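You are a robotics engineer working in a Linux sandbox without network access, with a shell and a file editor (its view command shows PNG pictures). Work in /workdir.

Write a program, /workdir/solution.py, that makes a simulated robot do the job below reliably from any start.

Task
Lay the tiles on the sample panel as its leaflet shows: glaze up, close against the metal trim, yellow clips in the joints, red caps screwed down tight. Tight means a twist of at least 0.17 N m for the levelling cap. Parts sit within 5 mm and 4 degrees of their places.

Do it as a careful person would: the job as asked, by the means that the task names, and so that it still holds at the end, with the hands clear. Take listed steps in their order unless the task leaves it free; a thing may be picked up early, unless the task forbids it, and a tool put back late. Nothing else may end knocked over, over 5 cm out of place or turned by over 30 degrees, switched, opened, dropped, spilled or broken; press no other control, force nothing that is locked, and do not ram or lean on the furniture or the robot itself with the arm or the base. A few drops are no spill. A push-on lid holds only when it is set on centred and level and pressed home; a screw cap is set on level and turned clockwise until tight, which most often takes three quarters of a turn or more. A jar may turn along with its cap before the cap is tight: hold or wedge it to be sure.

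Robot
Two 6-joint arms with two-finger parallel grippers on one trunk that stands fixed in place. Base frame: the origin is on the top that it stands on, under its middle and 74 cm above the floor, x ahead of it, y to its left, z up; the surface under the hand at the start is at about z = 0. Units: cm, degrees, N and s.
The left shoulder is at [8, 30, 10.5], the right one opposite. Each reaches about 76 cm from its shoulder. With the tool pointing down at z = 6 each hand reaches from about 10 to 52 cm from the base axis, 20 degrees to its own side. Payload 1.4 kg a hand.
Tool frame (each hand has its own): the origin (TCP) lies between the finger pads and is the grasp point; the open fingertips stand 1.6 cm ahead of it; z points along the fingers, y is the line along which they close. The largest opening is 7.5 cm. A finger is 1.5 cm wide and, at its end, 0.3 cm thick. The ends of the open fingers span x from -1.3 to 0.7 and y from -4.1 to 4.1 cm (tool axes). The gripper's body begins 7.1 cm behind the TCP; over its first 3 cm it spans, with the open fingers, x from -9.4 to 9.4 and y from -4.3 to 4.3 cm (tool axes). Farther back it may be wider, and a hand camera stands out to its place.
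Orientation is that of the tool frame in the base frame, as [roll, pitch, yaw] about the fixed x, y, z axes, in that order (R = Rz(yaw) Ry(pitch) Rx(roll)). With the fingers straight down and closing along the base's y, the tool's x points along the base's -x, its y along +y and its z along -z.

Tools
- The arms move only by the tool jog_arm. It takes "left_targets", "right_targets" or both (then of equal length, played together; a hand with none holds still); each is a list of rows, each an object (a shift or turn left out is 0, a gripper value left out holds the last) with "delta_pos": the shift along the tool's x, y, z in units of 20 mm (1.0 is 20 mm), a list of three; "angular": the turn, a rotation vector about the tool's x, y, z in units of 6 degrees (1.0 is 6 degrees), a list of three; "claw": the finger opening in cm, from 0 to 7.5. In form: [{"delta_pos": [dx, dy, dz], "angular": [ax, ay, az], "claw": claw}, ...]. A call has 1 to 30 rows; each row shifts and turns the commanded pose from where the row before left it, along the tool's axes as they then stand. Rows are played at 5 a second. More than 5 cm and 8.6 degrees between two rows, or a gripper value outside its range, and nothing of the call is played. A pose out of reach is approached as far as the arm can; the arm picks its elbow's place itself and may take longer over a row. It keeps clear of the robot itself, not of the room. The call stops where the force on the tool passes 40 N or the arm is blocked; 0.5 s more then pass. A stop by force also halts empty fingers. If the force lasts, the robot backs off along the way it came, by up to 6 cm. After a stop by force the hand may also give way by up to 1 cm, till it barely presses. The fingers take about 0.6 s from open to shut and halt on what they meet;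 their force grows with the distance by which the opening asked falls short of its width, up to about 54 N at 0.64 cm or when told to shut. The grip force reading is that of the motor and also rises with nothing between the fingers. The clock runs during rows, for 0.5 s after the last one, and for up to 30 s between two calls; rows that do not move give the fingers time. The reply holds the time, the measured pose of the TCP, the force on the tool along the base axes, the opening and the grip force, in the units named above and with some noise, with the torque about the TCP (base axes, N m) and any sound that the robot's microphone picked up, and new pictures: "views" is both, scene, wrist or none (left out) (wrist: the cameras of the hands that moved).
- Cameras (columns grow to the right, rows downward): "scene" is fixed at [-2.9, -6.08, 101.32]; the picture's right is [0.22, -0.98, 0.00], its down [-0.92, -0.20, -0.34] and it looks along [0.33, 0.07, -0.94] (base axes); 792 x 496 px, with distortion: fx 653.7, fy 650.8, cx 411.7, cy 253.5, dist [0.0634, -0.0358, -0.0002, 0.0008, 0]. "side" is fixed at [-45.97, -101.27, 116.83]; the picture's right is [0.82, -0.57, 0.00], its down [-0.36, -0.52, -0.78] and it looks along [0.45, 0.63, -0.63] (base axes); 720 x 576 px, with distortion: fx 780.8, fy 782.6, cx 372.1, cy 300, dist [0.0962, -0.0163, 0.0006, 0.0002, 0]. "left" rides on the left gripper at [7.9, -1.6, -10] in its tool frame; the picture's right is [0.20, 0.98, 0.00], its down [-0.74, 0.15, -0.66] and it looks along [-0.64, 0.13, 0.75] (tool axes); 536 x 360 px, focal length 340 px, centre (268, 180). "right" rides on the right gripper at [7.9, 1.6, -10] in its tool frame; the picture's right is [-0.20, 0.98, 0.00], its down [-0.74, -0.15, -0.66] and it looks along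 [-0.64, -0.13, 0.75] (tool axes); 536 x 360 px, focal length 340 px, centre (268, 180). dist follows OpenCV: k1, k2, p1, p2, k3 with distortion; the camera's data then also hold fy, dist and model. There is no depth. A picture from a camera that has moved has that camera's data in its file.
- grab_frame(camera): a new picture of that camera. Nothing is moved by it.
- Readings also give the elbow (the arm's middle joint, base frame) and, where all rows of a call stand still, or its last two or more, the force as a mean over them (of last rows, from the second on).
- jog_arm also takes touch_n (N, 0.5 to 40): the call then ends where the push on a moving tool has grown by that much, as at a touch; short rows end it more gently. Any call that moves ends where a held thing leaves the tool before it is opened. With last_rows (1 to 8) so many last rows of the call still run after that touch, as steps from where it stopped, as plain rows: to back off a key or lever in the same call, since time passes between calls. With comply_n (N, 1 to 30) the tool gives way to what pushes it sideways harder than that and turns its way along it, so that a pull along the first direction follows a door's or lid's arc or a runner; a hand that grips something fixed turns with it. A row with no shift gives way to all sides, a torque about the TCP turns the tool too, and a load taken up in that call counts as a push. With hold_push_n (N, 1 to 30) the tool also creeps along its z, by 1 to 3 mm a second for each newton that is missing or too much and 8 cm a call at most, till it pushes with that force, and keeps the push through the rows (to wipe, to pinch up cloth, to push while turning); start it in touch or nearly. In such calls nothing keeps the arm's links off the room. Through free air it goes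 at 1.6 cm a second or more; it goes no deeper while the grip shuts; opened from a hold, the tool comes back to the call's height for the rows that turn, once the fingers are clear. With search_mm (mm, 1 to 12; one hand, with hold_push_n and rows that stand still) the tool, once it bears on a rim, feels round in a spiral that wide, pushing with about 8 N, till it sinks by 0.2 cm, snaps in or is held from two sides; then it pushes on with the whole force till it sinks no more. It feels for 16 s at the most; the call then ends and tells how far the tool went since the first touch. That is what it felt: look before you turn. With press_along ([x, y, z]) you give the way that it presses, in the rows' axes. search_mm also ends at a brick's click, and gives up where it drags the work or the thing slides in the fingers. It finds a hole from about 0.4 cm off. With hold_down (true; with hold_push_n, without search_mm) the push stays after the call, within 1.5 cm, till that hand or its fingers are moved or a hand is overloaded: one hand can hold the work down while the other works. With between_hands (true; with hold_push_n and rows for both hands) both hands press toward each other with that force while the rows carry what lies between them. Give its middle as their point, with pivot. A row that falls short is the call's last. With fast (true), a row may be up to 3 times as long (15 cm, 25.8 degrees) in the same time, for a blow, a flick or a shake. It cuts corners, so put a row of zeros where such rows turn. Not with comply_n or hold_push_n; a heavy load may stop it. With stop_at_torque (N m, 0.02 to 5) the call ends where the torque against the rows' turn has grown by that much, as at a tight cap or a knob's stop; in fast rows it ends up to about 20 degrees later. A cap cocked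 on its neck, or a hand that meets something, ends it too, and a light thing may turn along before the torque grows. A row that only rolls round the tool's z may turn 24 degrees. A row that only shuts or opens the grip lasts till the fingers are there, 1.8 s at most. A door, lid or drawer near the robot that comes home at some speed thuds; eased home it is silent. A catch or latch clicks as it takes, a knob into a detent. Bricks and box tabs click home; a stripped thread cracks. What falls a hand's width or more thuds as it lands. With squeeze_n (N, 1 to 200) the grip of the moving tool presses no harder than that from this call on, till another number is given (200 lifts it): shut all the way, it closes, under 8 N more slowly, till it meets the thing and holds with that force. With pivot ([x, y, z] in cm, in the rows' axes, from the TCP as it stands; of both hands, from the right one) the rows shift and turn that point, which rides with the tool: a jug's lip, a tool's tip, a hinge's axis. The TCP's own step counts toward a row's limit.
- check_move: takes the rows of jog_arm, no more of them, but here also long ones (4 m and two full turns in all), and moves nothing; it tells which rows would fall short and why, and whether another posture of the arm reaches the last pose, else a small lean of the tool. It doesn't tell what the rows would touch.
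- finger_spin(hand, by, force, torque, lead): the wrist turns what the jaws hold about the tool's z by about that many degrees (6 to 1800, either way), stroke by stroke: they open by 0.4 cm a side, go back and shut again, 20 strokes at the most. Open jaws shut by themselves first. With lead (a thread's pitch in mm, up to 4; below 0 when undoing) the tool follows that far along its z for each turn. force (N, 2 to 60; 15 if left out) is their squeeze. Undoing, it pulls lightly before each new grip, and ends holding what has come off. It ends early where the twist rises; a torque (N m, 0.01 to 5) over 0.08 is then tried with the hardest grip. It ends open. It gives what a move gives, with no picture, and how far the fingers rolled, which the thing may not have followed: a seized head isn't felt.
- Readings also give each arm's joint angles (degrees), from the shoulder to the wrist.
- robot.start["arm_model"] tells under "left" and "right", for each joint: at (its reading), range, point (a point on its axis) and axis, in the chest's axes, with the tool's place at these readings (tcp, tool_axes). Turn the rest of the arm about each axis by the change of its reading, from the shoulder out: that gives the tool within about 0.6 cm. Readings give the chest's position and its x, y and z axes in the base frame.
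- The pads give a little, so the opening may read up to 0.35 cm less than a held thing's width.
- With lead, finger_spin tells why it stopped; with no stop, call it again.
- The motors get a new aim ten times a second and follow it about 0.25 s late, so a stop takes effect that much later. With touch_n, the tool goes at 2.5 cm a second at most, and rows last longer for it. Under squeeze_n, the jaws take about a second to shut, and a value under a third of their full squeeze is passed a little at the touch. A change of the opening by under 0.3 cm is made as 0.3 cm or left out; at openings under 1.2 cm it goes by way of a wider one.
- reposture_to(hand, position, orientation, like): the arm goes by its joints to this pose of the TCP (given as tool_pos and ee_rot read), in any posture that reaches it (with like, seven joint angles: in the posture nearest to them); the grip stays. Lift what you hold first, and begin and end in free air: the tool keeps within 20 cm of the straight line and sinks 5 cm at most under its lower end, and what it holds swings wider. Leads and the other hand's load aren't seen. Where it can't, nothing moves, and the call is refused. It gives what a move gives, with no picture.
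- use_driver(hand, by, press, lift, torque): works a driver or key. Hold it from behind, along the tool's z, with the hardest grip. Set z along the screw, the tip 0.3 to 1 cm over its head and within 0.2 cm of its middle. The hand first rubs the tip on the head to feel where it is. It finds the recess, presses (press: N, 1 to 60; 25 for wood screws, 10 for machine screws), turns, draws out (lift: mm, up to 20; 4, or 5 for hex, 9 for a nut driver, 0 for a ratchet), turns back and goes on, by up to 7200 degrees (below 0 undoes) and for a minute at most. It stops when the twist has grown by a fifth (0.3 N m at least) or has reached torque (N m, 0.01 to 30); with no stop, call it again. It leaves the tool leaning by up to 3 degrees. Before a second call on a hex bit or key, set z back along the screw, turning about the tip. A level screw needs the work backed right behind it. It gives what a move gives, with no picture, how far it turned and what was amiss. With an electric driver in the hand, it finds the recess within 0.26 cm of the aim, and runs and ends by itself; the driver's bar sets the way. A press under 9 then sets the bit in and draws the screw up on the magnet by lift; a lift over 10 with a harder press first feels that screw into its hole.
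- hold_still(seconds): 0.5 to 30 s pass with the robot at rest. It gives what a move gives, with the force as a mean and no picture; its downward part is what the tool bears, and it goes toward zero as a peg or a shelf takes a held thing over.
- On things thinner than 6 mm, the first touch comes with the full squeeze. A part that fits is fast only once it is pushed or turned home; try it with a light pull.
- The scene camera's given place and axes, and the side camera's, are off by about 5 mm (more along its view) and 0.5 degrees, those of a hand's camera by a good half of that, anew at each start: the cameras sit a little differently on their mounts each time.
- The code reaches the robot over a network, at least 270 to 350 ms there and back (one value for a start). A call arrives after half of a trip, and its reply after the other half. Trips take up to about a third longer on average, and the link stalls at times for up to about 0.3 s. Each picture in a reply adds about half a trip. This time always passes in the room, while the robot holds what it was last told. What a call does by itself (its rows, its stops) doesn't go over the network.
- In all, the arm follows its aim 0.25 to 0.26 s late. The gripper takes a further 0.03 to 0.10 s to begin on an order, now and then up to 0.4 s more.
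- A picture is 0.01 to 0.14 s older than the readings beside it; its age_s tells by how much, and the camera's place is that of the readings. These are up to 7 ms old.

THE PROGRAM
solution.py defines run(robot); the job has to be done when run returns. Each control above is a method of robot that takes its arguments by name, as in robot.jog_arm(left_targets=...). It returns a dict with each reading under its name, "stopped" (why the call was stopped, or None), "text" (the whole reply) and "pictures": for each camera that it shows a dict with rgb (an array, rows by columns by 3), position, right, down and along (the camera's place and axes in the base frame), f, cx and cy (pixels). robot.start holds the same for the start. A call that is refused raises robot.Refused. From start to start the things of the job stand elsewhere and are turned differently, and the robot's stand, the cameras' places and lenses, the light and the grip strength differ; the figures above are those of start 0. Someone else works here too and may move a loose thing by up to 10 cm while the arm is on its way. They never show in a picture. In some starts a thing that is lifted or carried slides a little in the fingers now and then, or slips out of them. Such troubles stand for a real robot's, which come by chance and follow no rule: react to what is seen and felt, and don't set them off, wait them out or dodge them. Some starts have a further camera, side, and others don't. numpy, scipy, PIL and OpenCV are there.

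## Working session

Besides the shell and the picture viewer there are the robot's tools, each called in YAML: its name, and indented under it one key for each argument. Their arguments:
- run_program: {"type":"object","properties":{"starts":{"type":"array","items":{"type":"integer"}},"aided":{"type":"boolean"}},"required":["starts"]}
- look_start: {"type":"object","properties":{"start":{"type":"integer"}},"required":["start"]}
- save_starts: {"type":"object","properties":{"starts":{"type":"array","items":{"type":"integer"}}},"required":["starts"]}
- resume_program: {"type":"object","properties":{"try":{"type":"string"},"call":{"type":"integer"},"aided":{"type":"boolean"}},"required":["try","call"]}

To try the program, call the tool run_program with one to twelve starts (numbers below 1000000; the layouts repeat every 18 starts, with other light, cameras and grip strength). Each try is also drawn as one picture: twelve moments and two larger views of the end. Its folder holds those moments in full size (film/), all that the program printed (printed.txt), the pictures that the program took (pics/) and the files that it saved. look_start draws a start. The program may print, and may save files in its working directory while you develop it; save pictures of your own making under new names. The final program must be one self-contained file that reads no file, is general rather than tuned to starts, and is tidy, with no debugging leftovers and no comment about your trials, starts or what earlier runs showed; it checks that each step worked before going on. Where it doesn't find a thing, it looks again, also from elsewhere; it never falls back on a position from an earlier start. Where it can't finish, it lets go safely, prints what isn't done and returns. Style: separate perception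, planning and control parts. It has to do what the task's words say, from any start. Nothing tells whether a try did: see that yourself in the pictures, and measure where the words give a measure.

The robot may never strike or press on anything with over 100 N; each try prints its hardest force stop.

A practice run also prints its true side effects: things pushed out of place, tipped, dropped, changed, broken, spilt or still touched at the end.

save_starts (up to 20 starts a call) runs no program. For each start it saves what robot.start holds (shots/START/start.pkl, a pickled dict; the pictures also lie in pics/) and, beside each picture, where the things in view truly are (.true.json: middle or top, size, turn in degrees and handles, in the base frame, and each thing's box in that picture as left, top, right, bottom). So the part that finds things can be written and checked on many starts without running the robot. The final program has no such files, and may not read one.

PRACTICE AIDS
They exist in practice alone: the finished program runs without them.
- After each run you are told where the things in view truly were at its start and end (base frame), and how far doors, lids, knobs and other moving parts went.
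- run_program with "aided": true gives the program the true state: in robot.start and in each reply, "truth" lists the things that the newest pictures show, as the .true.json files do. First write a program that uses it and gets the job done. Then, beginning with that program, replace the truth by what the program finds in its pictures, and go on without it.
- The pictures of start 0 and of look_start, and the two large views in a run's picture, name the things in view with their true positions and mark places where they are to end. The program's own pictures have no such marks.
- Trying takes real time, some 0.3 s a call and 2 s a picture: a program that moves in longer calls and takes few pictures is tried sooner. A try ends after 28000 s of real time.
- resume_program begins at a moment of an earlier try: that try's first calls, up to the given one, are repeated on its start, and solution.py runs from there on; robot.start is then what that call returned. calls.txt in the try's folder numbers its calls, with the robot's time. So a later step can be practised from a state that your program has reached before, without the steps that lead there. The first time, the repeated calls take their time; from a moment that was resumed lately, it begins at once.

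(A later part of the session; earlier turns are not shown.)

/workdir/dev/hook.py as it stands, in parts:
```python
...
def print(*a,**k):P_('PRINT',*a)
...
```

View /workdir/runs/041_start1020/film.png

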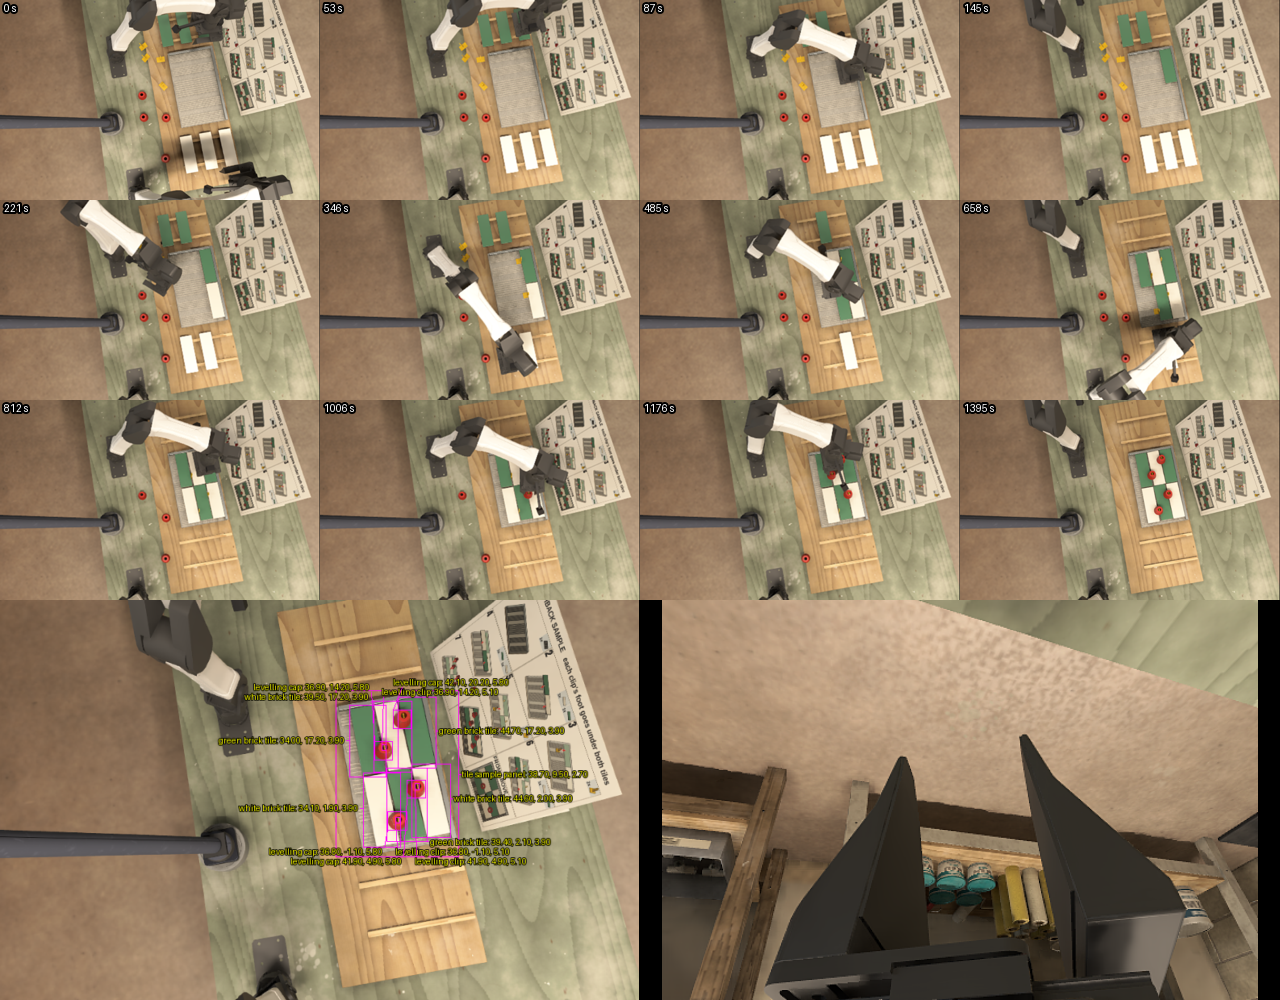

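```bash
cd /workdir; cat src/10_geometry.py src/35_finders.py
```

```text
"""Lays the tiles, levelling clips and caps on the sample panel as its leaflet shows.

Parts: geometry, the kit, perception, state estimation, planning, control, the job.
Lengths are in cm, and a pose is a 4 x 4 matrix in the base frame.
"""
import contextlib
import copy
import functools
import itertools

import cv2
import numpy as np
from scipy.ndimage import gaussian_filter1d

# ======================================================================================
# Geometry
# ======================================================================================

DEG = np.pi / 180
EX, EY, EZ = np.eye(3)
HANDS = ("left", "right")
SIDE = {"left": 1, "right": -1}
inv = np.linalg.inv
norm = np.linalg.norm


def unit(v):
    v = np.asarray(v, float)
    return v / np.maximum(norm(v, axis=-1, keepdims=True), 1e-12)


def rotation(vector):
    return cv2.Rodrigues(np.array(vector, float))[0]


def rotation_vector(matrix):
    skew = 0.5 * (matrix - matrix.T)[[2, 0, 1], [1, 2, 0]]
    sine, cosine = norm(skew), 0.5 * (np.trace(matrix) - 1)
    if cosine < -0.99:
        return cv2.Rodrigues(np.array(matrix, float))[0].ravel()
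    return skew * (np.arctan2(sine, cosine) / sine if sine > 1e-12 else 1.0)


def make_pose(position=(0, 0, 0), turn=np.eye(3)):
    pose = np.eye(4)
    pose[:3, :3], pose[:3, 3] = turn, position
    return pose


def flat_pose(position, yaw=0.0):
    return make_pose(position, rotation(yaw * EZ))


def squared_up(matrix):
    left, _, right = np.linalg.svd(np.asarray(matrix, float))
    return left @ right


def apply(pose, points):
    return np.asarray(points, float) @ pose[:3, :3].T + pose[:3, 3]


def shifted(pose, shift):
    return make_pose(pose[:3, 3] + shift, pose[:3, :3])


def nudged(pose, step):
    """The pose shifted by step[:3] and turned about its own origin by step[3:]."""
    return make_pose(pose[:3, 3] + step[:3], rotation(step[3:]) @ pose[:3, :3])


def step_between(first, second):
    return np.r_[second[:3, 3] - first[:3, 3], rotation_vector(second[:3, :3] @ first[:3, :3].T)]


def angle_between(first, second):
    return norm(step_between(first, second)[3:])


def between(first, second, share):
    return nudged(first, share * step_between(first, second))


def yaw_of(pose):
    return np.arctan2(pose[1, 0] - pose[0, 1], pose[0, 0] + pose[1, 1])


def tilt_of(pose):
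    return np.arccos(np.clip(pose[2, 2], -1, 1))


def turn_onto(first, second):
    """The shortest rotation that takes one direction to another."""
    axis = np.cross(unit(first), unit(second))
    return rotation(unit(axis) * np.arctan2(norm(axis), unit(first) @ unit(second)))


def turn_about(point, turn):
    return make_pose(point - turn @ point, turn)


def spread(shift, turn):
    """The covariance of a pose from its deviations along and about the three axes."""
    return np.diag(np.r_[np.broadcast_to(shift, 3), np.broadcast_to(turn, 3)] ** 2)


def box(low, high):
    return np.array(list(itertools.product(*zip(low, high))), float)


def ring(radius, height, count=40):
    angles = np.linspace(0, 2 * np.pi, count, endpoint=False)
    return np.c_[radius * np.cos(angles), radius * np.sin(angles), np.full(count, height)]


def along(first, second, count):
    """Points spread along a segment, and its direction at each."""
    first, second = np.array(first, float), np.array(second, float)
    share = (np.arange(count)[:, None] + 0.5) / count
    return first + share * (second - first), np.tile(unit(second - first), (count, 1))


class Chain:
    """The six joints of one arm (angles in radians)."""

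    MARGINS = np.array([(6, -6), (6, -6), (28, -8), (3, -3), (12, -12), (4, -4)])

    def __init__(self, start, hand):
        model = start["arm_model"][hand]
        chest = make_pose(start["chest position"], squared_up(np.array(start["chest axes"]).T))
        self.used = [i for i, axis in enumerate(model["axis"]) if norm(axis) > 0.5]
        self.rest = np.array(model["at"])[self.used] * DEG
        self.low, self.high = ((np.array(model["range"])[self.used] + self.MARGINS) * DEG).T
        self.points = apply(chest, np.array(model["point"])[self.used])
        self.axes = unit(np.array(model["axis"])[self.used]) @ chest[:3, :3].T
        self.tool = chest @ make_pose(model["tcp"], squared_up(np.array(model["tool_axes"]).T))
        self.base = self.points[0]

    def forward(self, angles):
        """The tool's pose, and a point on each joint's axis with that axis."""
        turn, shift = np.eye(3), np.zeros(3)
        points, axes = np.empty((6, 3)), np.empty((6, 3))
        for i in range(6):
            points[i], axes[i] = turn @ self.points[i] + shift, turn @ self.axes[i]
            turn = turn @ rotation(self.axes[i] * (angles[i] - self.rest[i]))
            shift = points[i] - turn @ self.points[i]
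        return make_pose(shift, turn) @ self.tool, points, axes

    @staticmethod
    def jacobian(pose, points, axes):
        arm = pose[:3, 3] - points
        sweep = axes[:, [1, 2, 0]] * arm[:, [2, 0, 1]] - axes[:, [2, 0, 1]] * arm[:, [1, 2, 0]]
        return np.hstack([sweep, axes]).T

    def seed(self, pose):
        reach, rest = pose[:2, 3] - self.base[:2], self.tool[:2, 3] - self.base[:2]
        swing = np.arctan2(reach[1], reach[0]) - np.arctan2(rest[1], rest[0])
        roll = yaw_of(pose @ inv(self.tool)) - swing
        angles = self.rest.copy()
        angles[0] += swing * self.axes[0, 2]
        angles[5] += ((roll + np.pi) % (2 * np.pi) - np.pi) * self.axes[5, 2]
        return angles

    def inverse(self, pose, seed=None):
        """Joint angles for a pose with the elbow up, limits aside; None if it is too far."""
        angles = self.seed(pose) if seed is None else np.array(seed)
        weight = np.array([1, 1, 1, 20, 20, 20.0])
        for _ in range(14):
            now, points, axes = self.forward(angles)
            error = step_between(now, pose) * weight
            if norm(error) < 2e-3:
                return angles
            jacobian = self.jacobian(now, points, axes) * weight[:, None]
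            change = np.linalg.solve(jacobian.T @ jacobian + 0.3 * np.eye(6), jacobian.T @ error)
            angles = angles + change * min(1, 0.45 / np.abs(change).max())
            angles[2] = max(angles[2], self.low[2] - 8 * DEG)
        return None

    def nearest(self, pose, seed):
        """Joint angles within the limits that reach a pose's place, and its turn as far as they can."""
        angles, weight = np.clip(seed, self.low, self.high), np.array([1, 1, 1, 2, 2, 2.0])
        for _ in range(12):
            now, points, axes = self.forward(angles)
            error = step_between(now, pose) * weight
            jacobian = self.jacobian(now, points, axes) * weight[:, None]
            for _ in range(2):
                change = np.linalg.solve(jacobian.T @ jacobian + 0.2 * np.eye(6), jacobian.T @ error)
                jacobian[:, (angles <= self.low) & (change < 0) | (angles >= self.high) & (change > 0)] = 0
            angles = np.clip(angles + change * min(1, 0.3 / max(np.abs(change).max(), 1e-9)), self.low, self.high)
            if np.abs(change).max() < 1e-4:
                break
        return angles

    def slack(self, angles):
        """How far the joint nearest to its limit is from it."""
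        return np.minimum(angles - self.low, self.high - angles).min()


# ======================================================================================
# Perception: finding things without a close guess
# ======================================================================================

def camera_mount(views):
    """Where a hand's camera sits in the tool's frame, from its views of the fingers.
    The views' pose is the camera's nominal place."""
    start = search_edges(views[-1], finger_edges, np.eye(4), step_grid(*[(0.8, 0.08)] * 3, None, None, None), span=2)
    fit = fit_edges(views, finger_edges, np.eye(4), spread(0.25, 0.25 * DEG), start=start,
                    reaches=(5, 4, 3, 2, 2), noise=0.6)
    return inv(fit.pose) @ views[-1].pose if fit.share > 0.6 else None


def search_panel(view, pose, covered):
    """The panel's pose in a hand's view when the guess is centimetres and degrees off. The
    ribs' vanishing point gives their direction, and their pattern the place across them."""
    camera, light = inv(pose) @ view.pose, view.channel("bright")
    rays = view.rays(view.pixel_grid()) @ view.pose[:3, :3]

    def on_ribs():
        ways = rays @ camera[:3, :3].T
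        spots = camera[:3, 3] + ways * (RIB_TOP - camera[2, 3]) / np.minimum(ways[..., 2:], -1e-3)
        return ((spots[..., :2] > (-17.2, -33)) & (spots[..., :2] < (-1, 2))).all(2) & (view.free > 0) & ~covered

    smooth = cv2.GaussianBlur(light, (0, 0), 1)
    across, down = cv2.Sobel(smooth, cv2.CV_32F, 1, 0) / 8, cv2.Sobel(smooth, cv2.CV_32F, 0, 1) / 8
    xx, xy, yy = (cv2.GaussianBlur(image, (0, 0), 2.5) for image in (across * across, across * down, down * down))
    lined = on_ribs() & (np.hypot(xx - yy, 2 * xy) > np.maximum(1e-4, 0.8 * (xx + yy)))
    if lined.sum() < 1500:
        return None
    slant = 0.5 * np.arctan2(2 * xy, xx - yy)[lined]
    planes = unit(np.cross(rays[lined], np.c_[-np.sin(slant), np.cos(slant), 0 * slant]))
    direction = camera[0, :3]
    for width in (0.1, 0.07, 0.04, 0.02, 0.02, 0.01, 0.01):
        weights = 1 / (1 + (planes @ direction / width) ** 2) ** 2
        least = np.linalg.eigh((planes * weights[:, None]).T @ planes)[1][:, 0]
        direction = least * np.sign(least @ direction)
    pivot = apply(camera, 12.7 * EZ)
    camera = turn_about(pivot, turn_onto(camera[:3, :3] @ direction, EX)) @ camera

    def bearing_bin(y, depth):
        return np.clip((np.arctan2(y, depth) + 1.6) * 1000, 0, 3199).astype(int)

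    ribbed = on_ribs()
    ways = rays[ribbed] @ camera[:3, :3].T
    bins = bearing_bin(ways[:, 1], -ways[:, 2])
    counts = gaussian_filter1d(np.bincount(bins, minlength=3200).astype(float), 1.5)
    profile = gaussian_filter1d(np.bincount(bins, light[ribbed], 3200), 1.5) / np.maximum(counts, 1e-6)
    lines = np.r_[RIBS, np.add.outer(LANES, (-0.7, 0, 0.7)).ravel()] + np.array([0, -0.5, 0.5])[:, None] * RIB_PITCH
    shifts = step_grid(None, (3.2, 0.08), (1.6, 0.12), None, None, None)[:, :3]
    choices = []
    for roll in np.arange(-7, 7.1, 0.5) * DEG:
        turned = turn_about(pivot, rotation(roll * EX)) @ camera
        eyes = (turned[:3, 3] + shifts)[:, None, None]
        bins = np.clip(bearing_bin(lines - eyes[..., 1], eyes[..., 2] - RIB_TOP) - round(roll * 1000), 0, 3199)
        seen, rises = (counts[bins] > 3).all(1), profile[bins[:, :1]] - profile[bins[:, 1:]]
        score = ((np.clip(rises.min(1), -0.1, 0.1) * seen)[:, :len(RIBS)].sum(1)
                 - (np.clip(np.abs(rises).sum(1), 0, 0.1) * seen)[:, len(RIBS):].sum(1))
        choices.append((score.max(), shifted(turned, shifts[score.argmax()])))
    return view.pose @ inv(max(choices, key=lambda choice: choice[0])[1])


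def slide_scores(view, pose, slides, blockers):
    """How well the ribs' ends and the rims across the ribs show with the panel slid along its ribs."""
    light, eye, score = view.channel("bright"), view.pose[:3, 3], np.zeros(len(slides))
    for end, inward in zip(RIB_ENDS, (0.25, -0.25)):
        inside_out, beside = end + np.array([inward, -inward]), np.array([0, -0.5, 0.5]) * RIB_PITCH
        points = np.stack(np.broadcast_arrays(inside_out[:, None, None], RIBS + beside[:, None], RIB_TOP), -1)
        pixels = view.project(apply(pose, points + slides[:, None, None, None, None] * EX))
        values = sample(light, pixels)
        ridges = np.clip((values[:, :, :1] - values[:, :, 1:]).min(2), 0, 0.1)
        shown = (sample(view.free, pixels) > 0.99).all((1, 2)) & ~hidden(eye, apply(pose, points[0, 0]), blockers)
        score += 10 * ((ridges[:, 0] - ridges[:, 1]) * shown).sum(1)
    rims = apply(pose, CROSS_RIMS[~hidden(eye, apply(pose, CROSS_RIMS + (-0.02, 0, 0.02)), blockers)])
    if len(rims):
        normals = edge_axes(view, rims, pose[:3, 1])[2]
        pixels = view.project(rims + slides[:, None, None] * pose[:3, 0])
        first, second = pixels + 1.3 * normals, pixels - 1.3 * normals
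        shown = sample(view.free, first) * sample(view.free, second) > 0.99
        score += 4 * (np.minimum(np.abs(sample(light, first) - sample(light, second)), 0.12) * shown).sum(1)
    return gaussian_filter1d(score, 1.5)


def glaze_scores(view, kind, pose, way, slides, blockers):
    """How well a tile's colour ends at its hinder side, with the tile slid that way."""
    across = np.sign(way @ pose[:3, 0]) * (np.array([[0.4], [-0.4]]) - TILE[0] / 2)
    points = apply(pose, np.stack(np.broadcast_arrays(across, np.linspace(-7, 7, 30), TILE[2] + 0.1), -1))
    pixels = view.project(points + slides[:, None, None, None] * way)
    covered = hidden(view.pose[:3, 3], points.reshape(-1, 3), blockers).reshape(2, -1)
    shown = ((sample(view.free, pixels) > 0.99) & ~covered).all(1)
    colour = sample(view.channel(kind.colour), pixels)
    return 4 * (np.clip(colour[:, 0] - colour[:, 1], 0, 0.5) * shown).sum(1)


def resting_turns(kind):
    """The ways in which a clip or a cap may stand, lean or lie."""
    headings = np.arange(0, 360, 15) * DEG
    leans = [rotation(22 * DEG * np.array([np.cos(a), np.sin(a), 0])) for a in headings[::3]]
    if kind is CAP:
        return ([np.eye(3), rotation(np.pi * EX)] + leans
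                + [rotation(a * EZ) @ rotation(tilt * DEG * EX) for a in headings for tilt in (60, CAP_LYING)])
    return ([rotation(a * EZ) @ lean for a in headings[:12] for lean in [np.eye(3)] + leans]
            + [rotation(a * EZ) @ rotation(lying * DEG) for a in headings for lying in (100 * EX, 113 * EY)])


def resting_pose(kind, turn, middle, level):
    """The pose with that turn whose middle is over a point and whose lowest point is at a level."""
    return make_pose(np.r_[(middle - turn @ kind.middle)[:2], level - (kind.corners @ turn[2]).min()], turn)


def colour_mask(view, kind):
    mask = (view.channel(kind.colour) * view.free > 0.5).astype(np.uint8)
    return cv2.morphologyEx(mask, cv2.MORPH_CLOSE, np.ones((3, 3), np.uint8)) > 0


def silhouette(view, kind, pose, margin=0):
    return view.cover([apply(pose, piece) for piece in kind.pieces], margin) & (view.free > 0)


def overlap(first, second):
    return (first & second).sum() / max((first | second).sum(), 1)


def centre_of(mask):
    moments = cv2.moments(mask.astype(np.uint8), True)
    return np.array([moments["m10"], moments["m01"]]) / max(moments["m00"], 1) + 0.5


def blobs(view, mask, height):
    """The mask's patches as (a pixel of it, its place at that height, the area that it covers there)."""
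    _, labels, stats, centres = cv2.connectedComponentsWithStats(mask.astype(np.uint8))
    for label in np.flatnonzero(stats[:, cv2.CC_STAT_AREA] >= 30):
        if label:
            place = view.on_level(centres[label] + 0.5, height)
            depth = (place - view.pose[:3, 3]) @ view.pose[:3, 2]
            slant = depth / norm(place - view.pose[:3, 3])
            area = stats[label, cv2.CC_STAT_AREA] * (depth / view.focal[0]) ** 2 * slant
            yield labels == label, place, area


def fit_blob(view, kind, patch, level, blockers):
    """The pose in which a clip or a cap best explains a patch of its colour, and how well."""
    height = level + kind.middle[2]
    middle = view.on_level(centre_of(patch), height)
    piece = view.around(middle, 4.2)
    if piece is None:
        return None, 0.0
    left, top = np.round(view.centre - piece.centre).astype(int)
    patch = patch[top:, left:][:piece.free.shape[0], :piece.free.shape[1]]
    guesses = []
    for turn in resting_turns(kind):
        pose = resting_pose(kind, turn, middle, level)
        for _ in range(2):
            shape = silhouette(piece, kind, pose)
            if shape.any():
                pose = shifted(pose, middle - piece.on_level(centre_of(shape), height))
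        guesses.append((overlap(silhouette(piece, kind, pose), patch), pose))
    guesses.sort(key=lambda guess: -guess[0])
    fits = [fit_part(piece, kind, pose, spread((1, 1, 0.6), 15 * DEG), blockers, reach=9) for _, pose in guesses[:6]]
    scores = [overlap(silhouette(piece, kind, fit.pose), patch) + 0.3 * fit.share for fit in fits]
    return fits[int(np.argmax(scores))], max(scores) / 1.3


class TopView:
    """A level plane of the bench as the scene camera sees it, drawn from straight above."""

    STEP, SIZE, MIDDLE = 0.25, 560, np.array([30.0, 5.0])

    def __init__(self, view, height):
        cells = np.moveaxis(np.indices((self.SIZE, self.SIZE)), 0, -1)
        self.places = self.MIDDLE + (cells - (self.SIZE - 1) / 2) * self.STEP
        self.pixels = view.project(np.dstack([self.places, np.full(cells.shape[:2], height)]))
        self.height = height

    def mean(self, image, size, offset=(0, 0)):
        """At each cell, the mean over a rectangle that lies at an offset from it."""
        rows, columns = np.maximum(1, np.round(np.array(size) / self.STEP)).astype(int) | 1
        return np.roll(cv2.blur(image, (columns, rows)), -np.round(np.array(offset) / self.STEP).astype(int), (0, 1))

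    def best(self, images, score, yaws):
        """For each cell the best score over the yaws, and that yaw. score takes the images,
        turned so that a thing with the yaw lies along their axes."""
        flat = [sample(image, self.pixels) for image in images]
        middle, size = ((self.SIZE - 1) / 2,) * 2, (self.SIZE,) * 2
        scores = []
        for yaw in yaws:
            turn = cv2.getRotationMatrix2D(middle, -yaw / DEG, 1)
            turned = score(*(cv2.warpAffine(image, turn, size) for image in flat))
            scores.append(cv2.warpAffine(turned, turn, size, flags=cv2.INTER_LINEAR | cv2.WARP_INVERSE_MAP))
        return np.max(scores, 0), np.asarray(yaws)[np.argmax(scores, 0)]

    def sides(self, image, free, size, limits):
        """For a rectangle at each cell, how much the image rises inward across each of its four sides."""
        rises = []
        for axis in (0, 1):
            rise = np.clip(np.roll(image, 2, axis) - np.roll(image, -2, axis), -limits[1], limits[1])
            rise *= np.roll(free, 2, axis) * np.roll(free, -2, axis) > 0.99
            length = np.roll((0, 0.9 * size[1 - axis]), axis)
            for sign in (1, -1):
                offset = np.roll((sign * size[axis] / 2, 0), axis)
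                rises.append(self.mean(np.clip(sign * rise, *limits), length, offset))
        return np.array(rises)

    def pose_at(self, score, yaws, level):
        cell = np.unravel_index(score.argmax(), score.shape)
        return flat_pose(np.r_[self.places[cell], level], yaws[cell]), score[cell]


def find_panel(view):
    """The panel's pose in the scene picture: a grey, ribbed rectangle on the wooden board."""
    top, size = TopView(view, SLAB_TOP), (PANEL_HIGH - PANEL_LOW)[:2]

    def score(grey, light, free):
        slopes = [np.minimum(np.abs(np.roll(light, 1, axis) - light), 0.08) * (free > 0.99) for axis in (0, 1)]
        return top.sides(grey, free, size, (-0.1, 0.3)).mean(0) + 6 * top.mean(slopes[1] - slopes[0], size - 2)

    images = view.log[..., 2] - view.log[..., 0], view.channel("bright"), view.free
    middle, quality = top.pose_at(*top.best(images, score, np.arange(-40, 40.1, 1.25) * DEG), 0.0)
    return middle @ make_pose(-PANEL_MIDDLE * (1, 1, 0)), quality


def find_tiles(view, kind, likelihood):
    """Poses of this colour's tiles in the scene picture, best first. likelihood weighs the places."""
    top = TopView(view, RACK_TOP + TILE[2])
    tint = view.channel("green")

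    def score(colour, green, free):
        rises = top.sides(colour, free, TILE, (-0.1, 0.35))
        inside = top.mean(green, 0.7 * TILE[:2])
        return (rises.min(0) + rises.mean(0)) / 2 * ((inside > 0.12) == (kind is GREEN))

    scores, yaws = top.best((view.channel(kind.colour), tint, view.free), score, np.arange(-90, 90, 3) * DEG)
    scores *= likelihood(top.places)
    while True:
        pose, quality = top.pose_at(scores, yaws, RACK_TOP)
        if quality < (0.1 if kind is GREEN else 0.18):
            return
        yield pose
        scores *= (np.abs((top.places - pose[:2, 3]) @ pose[:2, :2]) > (3.5, 9)).any(2)
```

```bash
cd /workdir; cat src/30_vision.py; python - <<'EOF'
import ast,re,collections
s=open('/workdir/solution.py').read();t=ast.parse(s)
names=set()
for n in ast.walk(t):
    if isinstance(n,(ast.FunctionDef,ast.ClassDef)):names.add(n.name)
    if isinstance(n,ast.Name) and isinstance(n.ctx,ast.Store):names.add(n.id)
    if isinstance(n,ast.Attribute) and isinstance(n.ctx,ast.Store):names.add(n.attr)
    if isinstance(n,ast.arg):names.add(n.arg)
    if isinstance(n,ast.alias):names.add(n.asname or n.name)
c=collections.Counter(re.findall(r'\w+',s))
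print('used once:',[n for n in names if c[n]<2])
EOF
```

```text
# ======================================================================================
# Perception: pictures, edges and model fits
# ======================================================================================

def sample(image, pixels):
    """The image's values at any array of pixel positions; zero outside of it."""
    flat = pixels.reshape(-1, 2).astype(np.float32) - 0.5
    count = len(flat)
    flat = np.vstack([flat, np.zeros((1000 - count % 1000, 2), np.float32)]).reshape(-1, 1000, 2)
    values = cv2.remap(image, np.clip(flat, -9, 9999), None, cv2.INTER_LINEAR)
    return values.reshape((-1,) + image.shape[2:])[:count].reshape(pixels.shape[:-1] + image.shape[2:])


def ramp(values, low, high):
    return np.clip((values - low) / (high - low), 0, 1).astype(np.float32)


class View:
    """One picture, its camera's pose, and the part of it that the gripper leaves free."""

    def __init__(self, picture, opening=None):
        self.opening = opening
        self.rgb = cv2.GaussianBlur(np.asarray(picture["rgb"], np.float32), (0, 0), 0.6)
        self.focal = np.array([picture["f"], picture.get("fy", picture["f"])])
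        self.centre = np.array([picture["cx"], picture["cy"]])
        self.distortion = np.array(picture.get("dist", np.zeros(5)), float)
        axes = np.array([picture["right"], picture["down"], picture["along"]])
        self.pose = make_pose(picture["position"], squared_up(axes.T))
        self.free = np.ones(self.rgb.shape[:2], np.float32)
        self.log = np.log(self.rgb + 8)
        self.channels = {"bright": np.log(self.rgb.mean(2) + 8)}

    def channel(self, name):
        """An image that is high where things have that colour."""
        if name not in self.channels:
            red, green, blue = self.log[..., 0], self.log[..., 1], self.log[..., 2]
            if name == "yellow":
                value = (ramp(green - blue - 1.3 * np.maximum(red - green, 0.15), 0.12, 0.55)
                         * ramp(red - green, -0.15, 0))
            elif name == "red":
                value = ramp(red - green, 0.45, 0.85) * ramp(green - blue, 0.55, 0.35)
            elif name == "green":
                value = green - red
            else:
                value = blue - 1.5 * np.maximum(green - red + 0.02, 0)
            self.channels[name] = value
        return self.channels[name]

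    def project(self, points):
        local = (np.asarray(points, float) - self.pose[:3, 3]) @ self.pose[:3, :3]
        flat = local[..., :2] / np.maximum(local[..., 2:], 0.05)
        if self.distortion.any():
            square = np.minimum((flat ** 2).sum(-1, keepdims=True), 1.5)
            flat = flat * (1 + self.distortion[0] * square + self.distortion[1] * square ** 2)
        return flat * self.focal + self.centre

    def rays(self, pixels):
        seen = flat = (np.asarray(pixels, float) - self.centre) / self.focal
        for _ in range(4 if self.distortion.any() else 0):
            square = (flat ** 2).sum(-1, keepdims=True)
            flat = seen / (1 + self.distortion[0] * square + self.distortion[1] * square ** 2)
        return np.concatenate([flat, np.ones_like(flat[..., :1])], -1) @ self.pose[:3, :3].T

    def on_level(self, pixels, height):
        """Where the pixels' rays meet a level plane."""
        rays = self.rays(pixels)
        return self.pose[:3, 3] + rays * (height - self.pose[2, 3]) / np.minimum(rays[..., 2:], -1e-3)

    def pixel_grid(self):
        rows, columns = np.indices(self.free.shape)
        return np.dstack([columns, rows]) + 0.5

    def cover(self, pieces, margin=0):
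        """The mask of what these convex pieces cover."""
        mask = np.zeros(self.free.shape, np.uint8)
        for piece in pieces:
            pixels = np.clip(self.project(piece) - 0.5, -3000, 3000)
            cv2.fillConvexPoly(mask, cv2.convexHull(np.round(pixels * 8).astype(np.int32)), 1, shift=3)
        if margin:
            mask = cv2.dilate(mask, cv2.getStructuringElement(cv2.MORPH_ELLIPSE, (2 * margin + 1,) * 2))
        return mask > 0

    def mask_gripper(self, tool):
        self.free[self.cover([apply(tool, piece) for piece in finger_pieces(self.opening)], 3)] = 0
        rays = self.rays(self.pixel_grid()) @ tool[:3, :3]
        self.free[np.arctan2(-rays[..., 0], rays[..., 2]) > 58 * DEG] = 0

    def around(self, point, radius):
        """The piece of this view that holds a ball; None if the ball is out of the picture."""
        pixels = self.project(point + box((-radius,) * 3, (radius,) * 3))
        left, top = np.clip(pixels.min(0), 0, None).astype(int)
        right, bottom = np.minimum(pixels.max(0), self.free.shape[::-1]).astype(int)
        if min(right - left, bottom - top) < 8:
            return None
        piece = copy.copy(self)
        piece.rgb, piece.log, piece.free = (image[top:bottom, left:right] for image in (self.rgb, self.log, self.free))
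        piece.channels = {name: image[top:bottom, left:right] for name, image in self.channels.items()}
        piece.centre = self.centre - (left, top)
        return piece

    def shows(self, points):
        return sample(self.free, self.project(points)) > 0.99


def hidden(eye, points, boxes):
    """Which points lie behind or in one of the boxes, each a pose with two corners."""
    behind = np.zeros(len(points), bool)
    for pose, low, high in boxes:
        back = inv(pose)
        start = apply(back, eye)
        way = apply(back, points) - start
        way[np.abs(way) < 1e-9] = 1e-9
        first, second = (np.asarray(low) - start) / way, (np.asarray(high) - start) / way
        enter, leave = np.minimum(first, second).max(1), np.maximum(first, second).min(1)
        behind |= (enter < leave) & (enter < 0.998) & (leave > 0)
    return behind


def outline(view, pose, pieces, spacing=4.0):
    """Points on the outline of a body made of convex pieces, with the body to their left."""
    pixels = [view.project(apply(pose, piece)) for piece in pieces]
    hulls = [cv2.convexHull(p.astype(np.float32), clockwise=True, returnPoints=False).ravel() for p in pixels]
    points, directions = [], []
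    for i, (piece, seen, hull) in enumerate(zip(pieces, pixels, hulls)):
        following = np.roll(hull, -1)
        ends = np.r_[0, np.cumsum(norm(seen[following] - seen[hull], axis=1))]
        marks = np.arange(spacing / 2, ends[-1], max(spacing, ends[-1] / 200))
        side = np.searchsorted(ends, marks) - 1
        share = ((marks - ends[side]) / (ends[side + 1] - ends[side]))[:, None]
        first, second = piece[hull[side]], piece[following[side]]
        here = first + share * (second - first)
        way = unit(seen[following[side]] - seen[hull[side]])
        outside = view.project(apply(pose, here)) + 1.5 * way[:, ::-1] * (-1, 1)
        keep = np.ones(len(here), bool)
        for j, (other, other_hull) in enumerate(zip(pixels, hulls)):
            if j != i:
                corners = other[other_hull]
                way, offsets = np.roll(corners, -1, 0) - corners, outside[:, None] - corners
                keep &= (offsets[..., 0] * way[:, 1] - offsets[..., 1] * way[:, 0]).min(1) < 0
        points.append(here[keep])
        directions.append(unit(second - first)[keep])
    return np.vstack(points), np.vstack(directions)


def edge_axes(view, points, directions):
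    """The pixels of points on edges, with the edges' tangents and their normals to the left."""
    pixels = view.project(points)
    tangent = unit(view.project(points + 0.01 * directions) - pixels)
    return pixels, tangent, tangent[:, ::-1] * (1, -1)


def find_edges(view, points, directions, cue, reach):
    """Seeks an edge across each point, within reach pixels. The cue's channel rises to the
    left of the direction; "any" takes every change of colour. Gives which points could be
    looked at, which of them have an edge, the edges' pixels, and their normals."""
    pixels, tangent, normal = edge_axes(view, points, directions)
    offsets = np.arange(-np.ceil(reach) - 1.5, np.ceil(reach) + 1.6, 0.5)
    grid = (pixels[:, None, None] + offsets[:, None, None] * normal[:, None, None]
            + np.array([-1.2, 0, 1.2])[:, None] * tangent[:, None, None])
    free = (sample(view.free, grid) > 0.99).all(2)
    free = free[:, 2:] & free[:, :-2]
    offsets = offsets[1:-1]
    looked = free[:, np.abs(offsets) <= 1.5].all(1)
    colours = sample(view.rgb, grid).mean(2)
    change = norm(colours[:, 2:] - colours[:, :-2], axis=2)
    if cue == "any":
        strength, least = change / (colours[:, 1:-1].mean(2) + 8), 0.035
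    else:
        profile = sample(view.channel(cue), grid).mean(2)
        strength, least = profile[:, 2:] - profile[:, :-2], 0.08 if cue in ("yellow", "red") else 0.018
    strength = strength * free
    rows, last = np.arange(len(points)), len(offsets) - 2
    best = np.clip((strength * np.exp(-0.5 * (offsets / reach) ** 2)).argmax(1), 1, last)
    found = looked & (strength[rows, best] > least)
    if cue in ("bright", "white", "green"):
        level = colours[..., 1] - colours[..., 0] if cue == "green" else np.exp(profile)
        change = level[:, 2:] - level[:, :-2]
    for _ in range(3):
        before, here, after = (change[rows, best + k] for k in (-1, 0, 1))
        best = np.clip(best + (after > np.maximum(here, before)) - (before > np.maximum(here, after)), 1, last)
    before, here, after = (change[rows, best + k] for k in (-1, 0, 1))
    found &= (here >= before) & (here >= after) & free[rows, best]
    distance = offsets[best] + np.clip(0.25 * (before - after) / np.minimum(before - 2 * here + after, -1e-9), -1, 1)
    return looked, found, pixels + distance[:, None] * normal, normal


class Fit:
    """A fitted pose with its covariance, and how many of the edges looked for agree with it."""

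    def __init__(self, pose, covariance, agreed, looked):
        self.pose, self.covariance, self.agreed, self.looked = pose, covariance, agreed, looked
        self.share, self.merit = agreed / max(looked, 1), 3 * agreed - 2 * looked


def fit_edges(views, edges, prior, covariance, blockers=(), start=None, reaches=(6, 4, 3, 2, 2), noise=1.0):
    """Fits a body's pose to the views. edges(view, pose) lists its (points, directions, cue)."""
    pose = prior if start is None else start
    stiffness = information = inv(covariance)
    agreed = looked = 0
    for reach in reaches:
        matches, looked = [], 0
        for view in views:
            for points, directions, cue in edges(view, pose):
                placed = apply(pose, points)
                keep = view.shows(placed) & ~hidden(view.pose[:3, 3], placed, blockers)
                if keep.any():
                    seen, found, pixels, normals = find_edges(
                        view, placed[keep], directions[keep] @ pose[:3, :3].T, cue, reach)
                    matches.append((view, points[keep][found], pixels[found], normals[found]))
                    looked += seen.sum()
        for _ in range(3):
            information, pull, agreed = stiffness.copy(), stiffness @ step_between(pose, prior), 0
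            for view, points, pixels, normals in matches:
                placed = apply(pose, points)
                here = view.project(placed)
                errors = ((pixels - here) * normals).sum(1)
                slope = np.stack([((view.project(placed + 1e-3 * axis) - here) * normals).sum(1) / 1e-3
                                  for axis in np.eye(3)], 1)
                jacobian = np.hstack([slope, np.cross(placed - pose[:3, 3], slope)])
                weights = 1 / (1 + (errors / (0.35 * max(reach, 2 * noise))) ** 2) ** 1.5 / noise ** 2
                information += jacobian.T @ (jacobian * weights[:, None])
                pull += jacobian.T @ (weights * errors)
                agreed += (np.abs(errors) < 0.9 * max(1.0, noise)).sum()
            pose = nudged(pose, np.linalg.solve(information, pull))
    return Fit(pose, inv(information), int(agreed), int(looked))


def step_grid(*ranges):
    """All steps whose six components come from these (largest, spacing) pairs; None keeps one at 0."""
    values = [np.arange(-round(r[0] / r[1]), round(r[0] / r[1]) + 1) * r[1] if r else [0.0] for r in ranges]
    return np.stack(np.meshgrid(*values), -1).reshape(-1, 6)


def search_edges(view, edges, pose, steps, blockers=(), span=2.5):
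    """The pose, one of these steps away, with the most contrast across the body's edges."""
    score = -1e-3 * norm(steps, axis=1)
    for points, directions, cue in edges(view, pose):
        placed = apply(pose, points)
        keep = ~hidden(view.pose[:3, 3], placed, blockers)
        if cue == "any" or not keep.any():
            continue
        normal = edge_axes(view, placed[keep], directions[keep] @ pose[:3, :3].T)[2]
        pixels = view.project(placed[keep] + steps[:, None, :3]
                              + np.cross(steps[:, None, 3:], placed[keep] - pose[:3, 3]))
        inner, outer = pixels + span * normal, pixels - span * normal
        contrast = np.clip(sample(view.channel(cue), inner) - sample(view.channel(cue), outer), -0.1, 0.3)
        score += (contrast * (sample(view.free, inner) * sample(view.free, outer) > 0.99)).sum(1)
    return nudged(pose, steps[score.argmax()])


def joined(segments):
    points, directions = zip(*(along(*segment) for segment in segments))
    return np.vstack(points), np.vstack(directions)


def circle_edge(radius, height, count):
    points = ring(radius, height, count)
    return points, unit(np.cross(EZ, points * (1, 1, 0)))


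def rib_segments():
    half = RIB_WIDTH / 2
    for y in RIBS:
        yield (-17.9, y - half, RIB_TOP), (-0.5, y - half, RIB_TOP), 14
        yield (-0.5, y + half, RIB_TOP), (-17.9, y + half, RIB_TOP), 14
        yield (RIB_ENDS[0], y + 0.1, RIB_TOP), (RIB_ENDS[0], y - 0.1, RIB_TOP), 1
        yield (RIB_ENDS[1], y - 0.1, RIB_TOP), (RIB_ENDS[1], y + 0.1, RIB_TOP), 1


RIB_EDGES = joined(rib_segments())
RIM_EDGES = joined([
    ((0, -0.5, TRIM_TOP), (0, -31, TRIM_TOP), 40), ((1, 0.5, TRIM_TOP), (1, -31, TRIM_TOP), 40),
    ((-0.5, 0, TRIM_TOP), (-17.6, 0, TRIM_TOP), 25), ((0.5, 1, TRIM_TOP), (-17.6, 1, TRIM_TOP), 25),
    ((PANEL_LOW[0], 0.5, SLAB_TOP), (PANEL_LOW[0], -31.3, SLAB_TOP), 40),
    ((-18.2, PANEL_LOW[1], SLAB_TOP), (0.5, PANEL_LOW[1], SLAB_TOP), 25),
    ((-18.07, 0.2, TRIM_TOP), (-18.07, 0.8, TRIM_TOP), 2), ((0.2, -31.42, TRIM_TOP), (0.8, -31.42, TRIM_TOP), 2)])
CROSS_RIMS = joined([((x, -0.5, z), (x, -31, z), 40) for x, z in (
    (0, TRIM_TOP), (1, TRIM_TOP), (0, SLAB_TOP), (PANEL_LOW[0], SLAB_TOP), (PANEL_LOW[0], BOARD_TOP))])[0]


def panel_edges(view, pose):
    points, directions = RIB_EDGES
    placed = apply(pose, points)
    pixels, _, normal = edge_axes(view, placed, directions @ pose[:3, :3].T)
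    across = view.project(placed + RIB_WIDTH * np.cross(EZ, directions) @ pose[:3, :3].T) - pixels
    wide = np.abs((across * normal).sum(1)) > 2.8
    return [(points[wide], directions[wide], "bright"), (*RIM_EDGES, "any")]


def tile_edges(view, pose, colour, blockers):
    """The rim of the glaze: on a side that the camera faces, where it meets the brown body."""
    eye, edges = view.pose[:3, 3], []
    corners = np.array([(1, -1, 0), (1, 1, 0), (-1, 1, 0), (-1, -1, 0)]) * TILE / 2
    for first, second, count in zip(corners, np.roll(corners, -1, 0), (44, 16, 44, 16)):
        points, directions = along(first + 0.03 * (second - first), second + 0.03 * (first - second), count)
        outward = np.cross(directions[0], EZ)
        top, seam = points + TILE[2] * EZ - GLAZE_ROUNDING * outward, points + GLAZE_START * EZ
        facing = unit(apply(inv(pose), eye) - top) @ outward > (0.1 if colour == "green" else 0.45)
        open_side = ~hidden(eye, apply(pose, seam + 0.7 * outward), blockers) & facing
        edges.append((top[~open_side], directions[~open_side], colour))
        edges.append((seam[open_side], directions[open_side], "green"))
    return edges


def part_edges(kind, blockers=()):
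    """A part's edges. The flat top of a cap does not look red in the hand's shadow."""
    def edges(view, pose):
        if kind.shape == "tile":
            return tile_edges(view, pose, kind.colour, blockers)
        points, directions = outline(view, pose, kind.pieces, 3.0)
        if kind is CLIP or unit(view.pose[:3, 3] - apply(pose, CAP_HEIGHT * EZ)) @ pose[:3, 2] < 0.35:
            return [(points, directions, kind.colour)]
        top, (bore, around) = points[:, 2] > CAP_HEIGHT - 0.01, circle_edge(BORE_RADIUS, CAP_HEIGHT, 20)
        return [(points[~top], directions[~top], "red"), (points[top], directions[top], "any"),
                (bore, -around, "bright")]
    return edges


def fit_part(view, kind, prior, covariance, blockers=(), start=None, reach=7, noise=0.0):
    return fit_edges([view], part_edges(kind, blockers), prior, covariance, blockers, start,
                     [*range(reach, 2, -2), 3, 2.5], max(noise, kind.edge_noise))


def finger_edges(view, _):
    segments = []
    for side in (1, -1):
        corners = (FINGER_OUTLINE + view.opening / 2 * EY) * (1, side, 1)
        for first, second, count, trim in zip(corners, corners[1:], (16, 6, 1, 10, 12), (0.08, 0.15, 0.3, 0.1, 0.1)):
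            ends = first + trim * (second - first), second + trim * (first - second)
            segments.append((*ends[::side], count))
    return [(*joined(segments), "bright")]


used once: ['__str__']
```

```bash
cd /workdir; cmp solution.py /tmp/solution_041.py && echo same
```

```text
same
```

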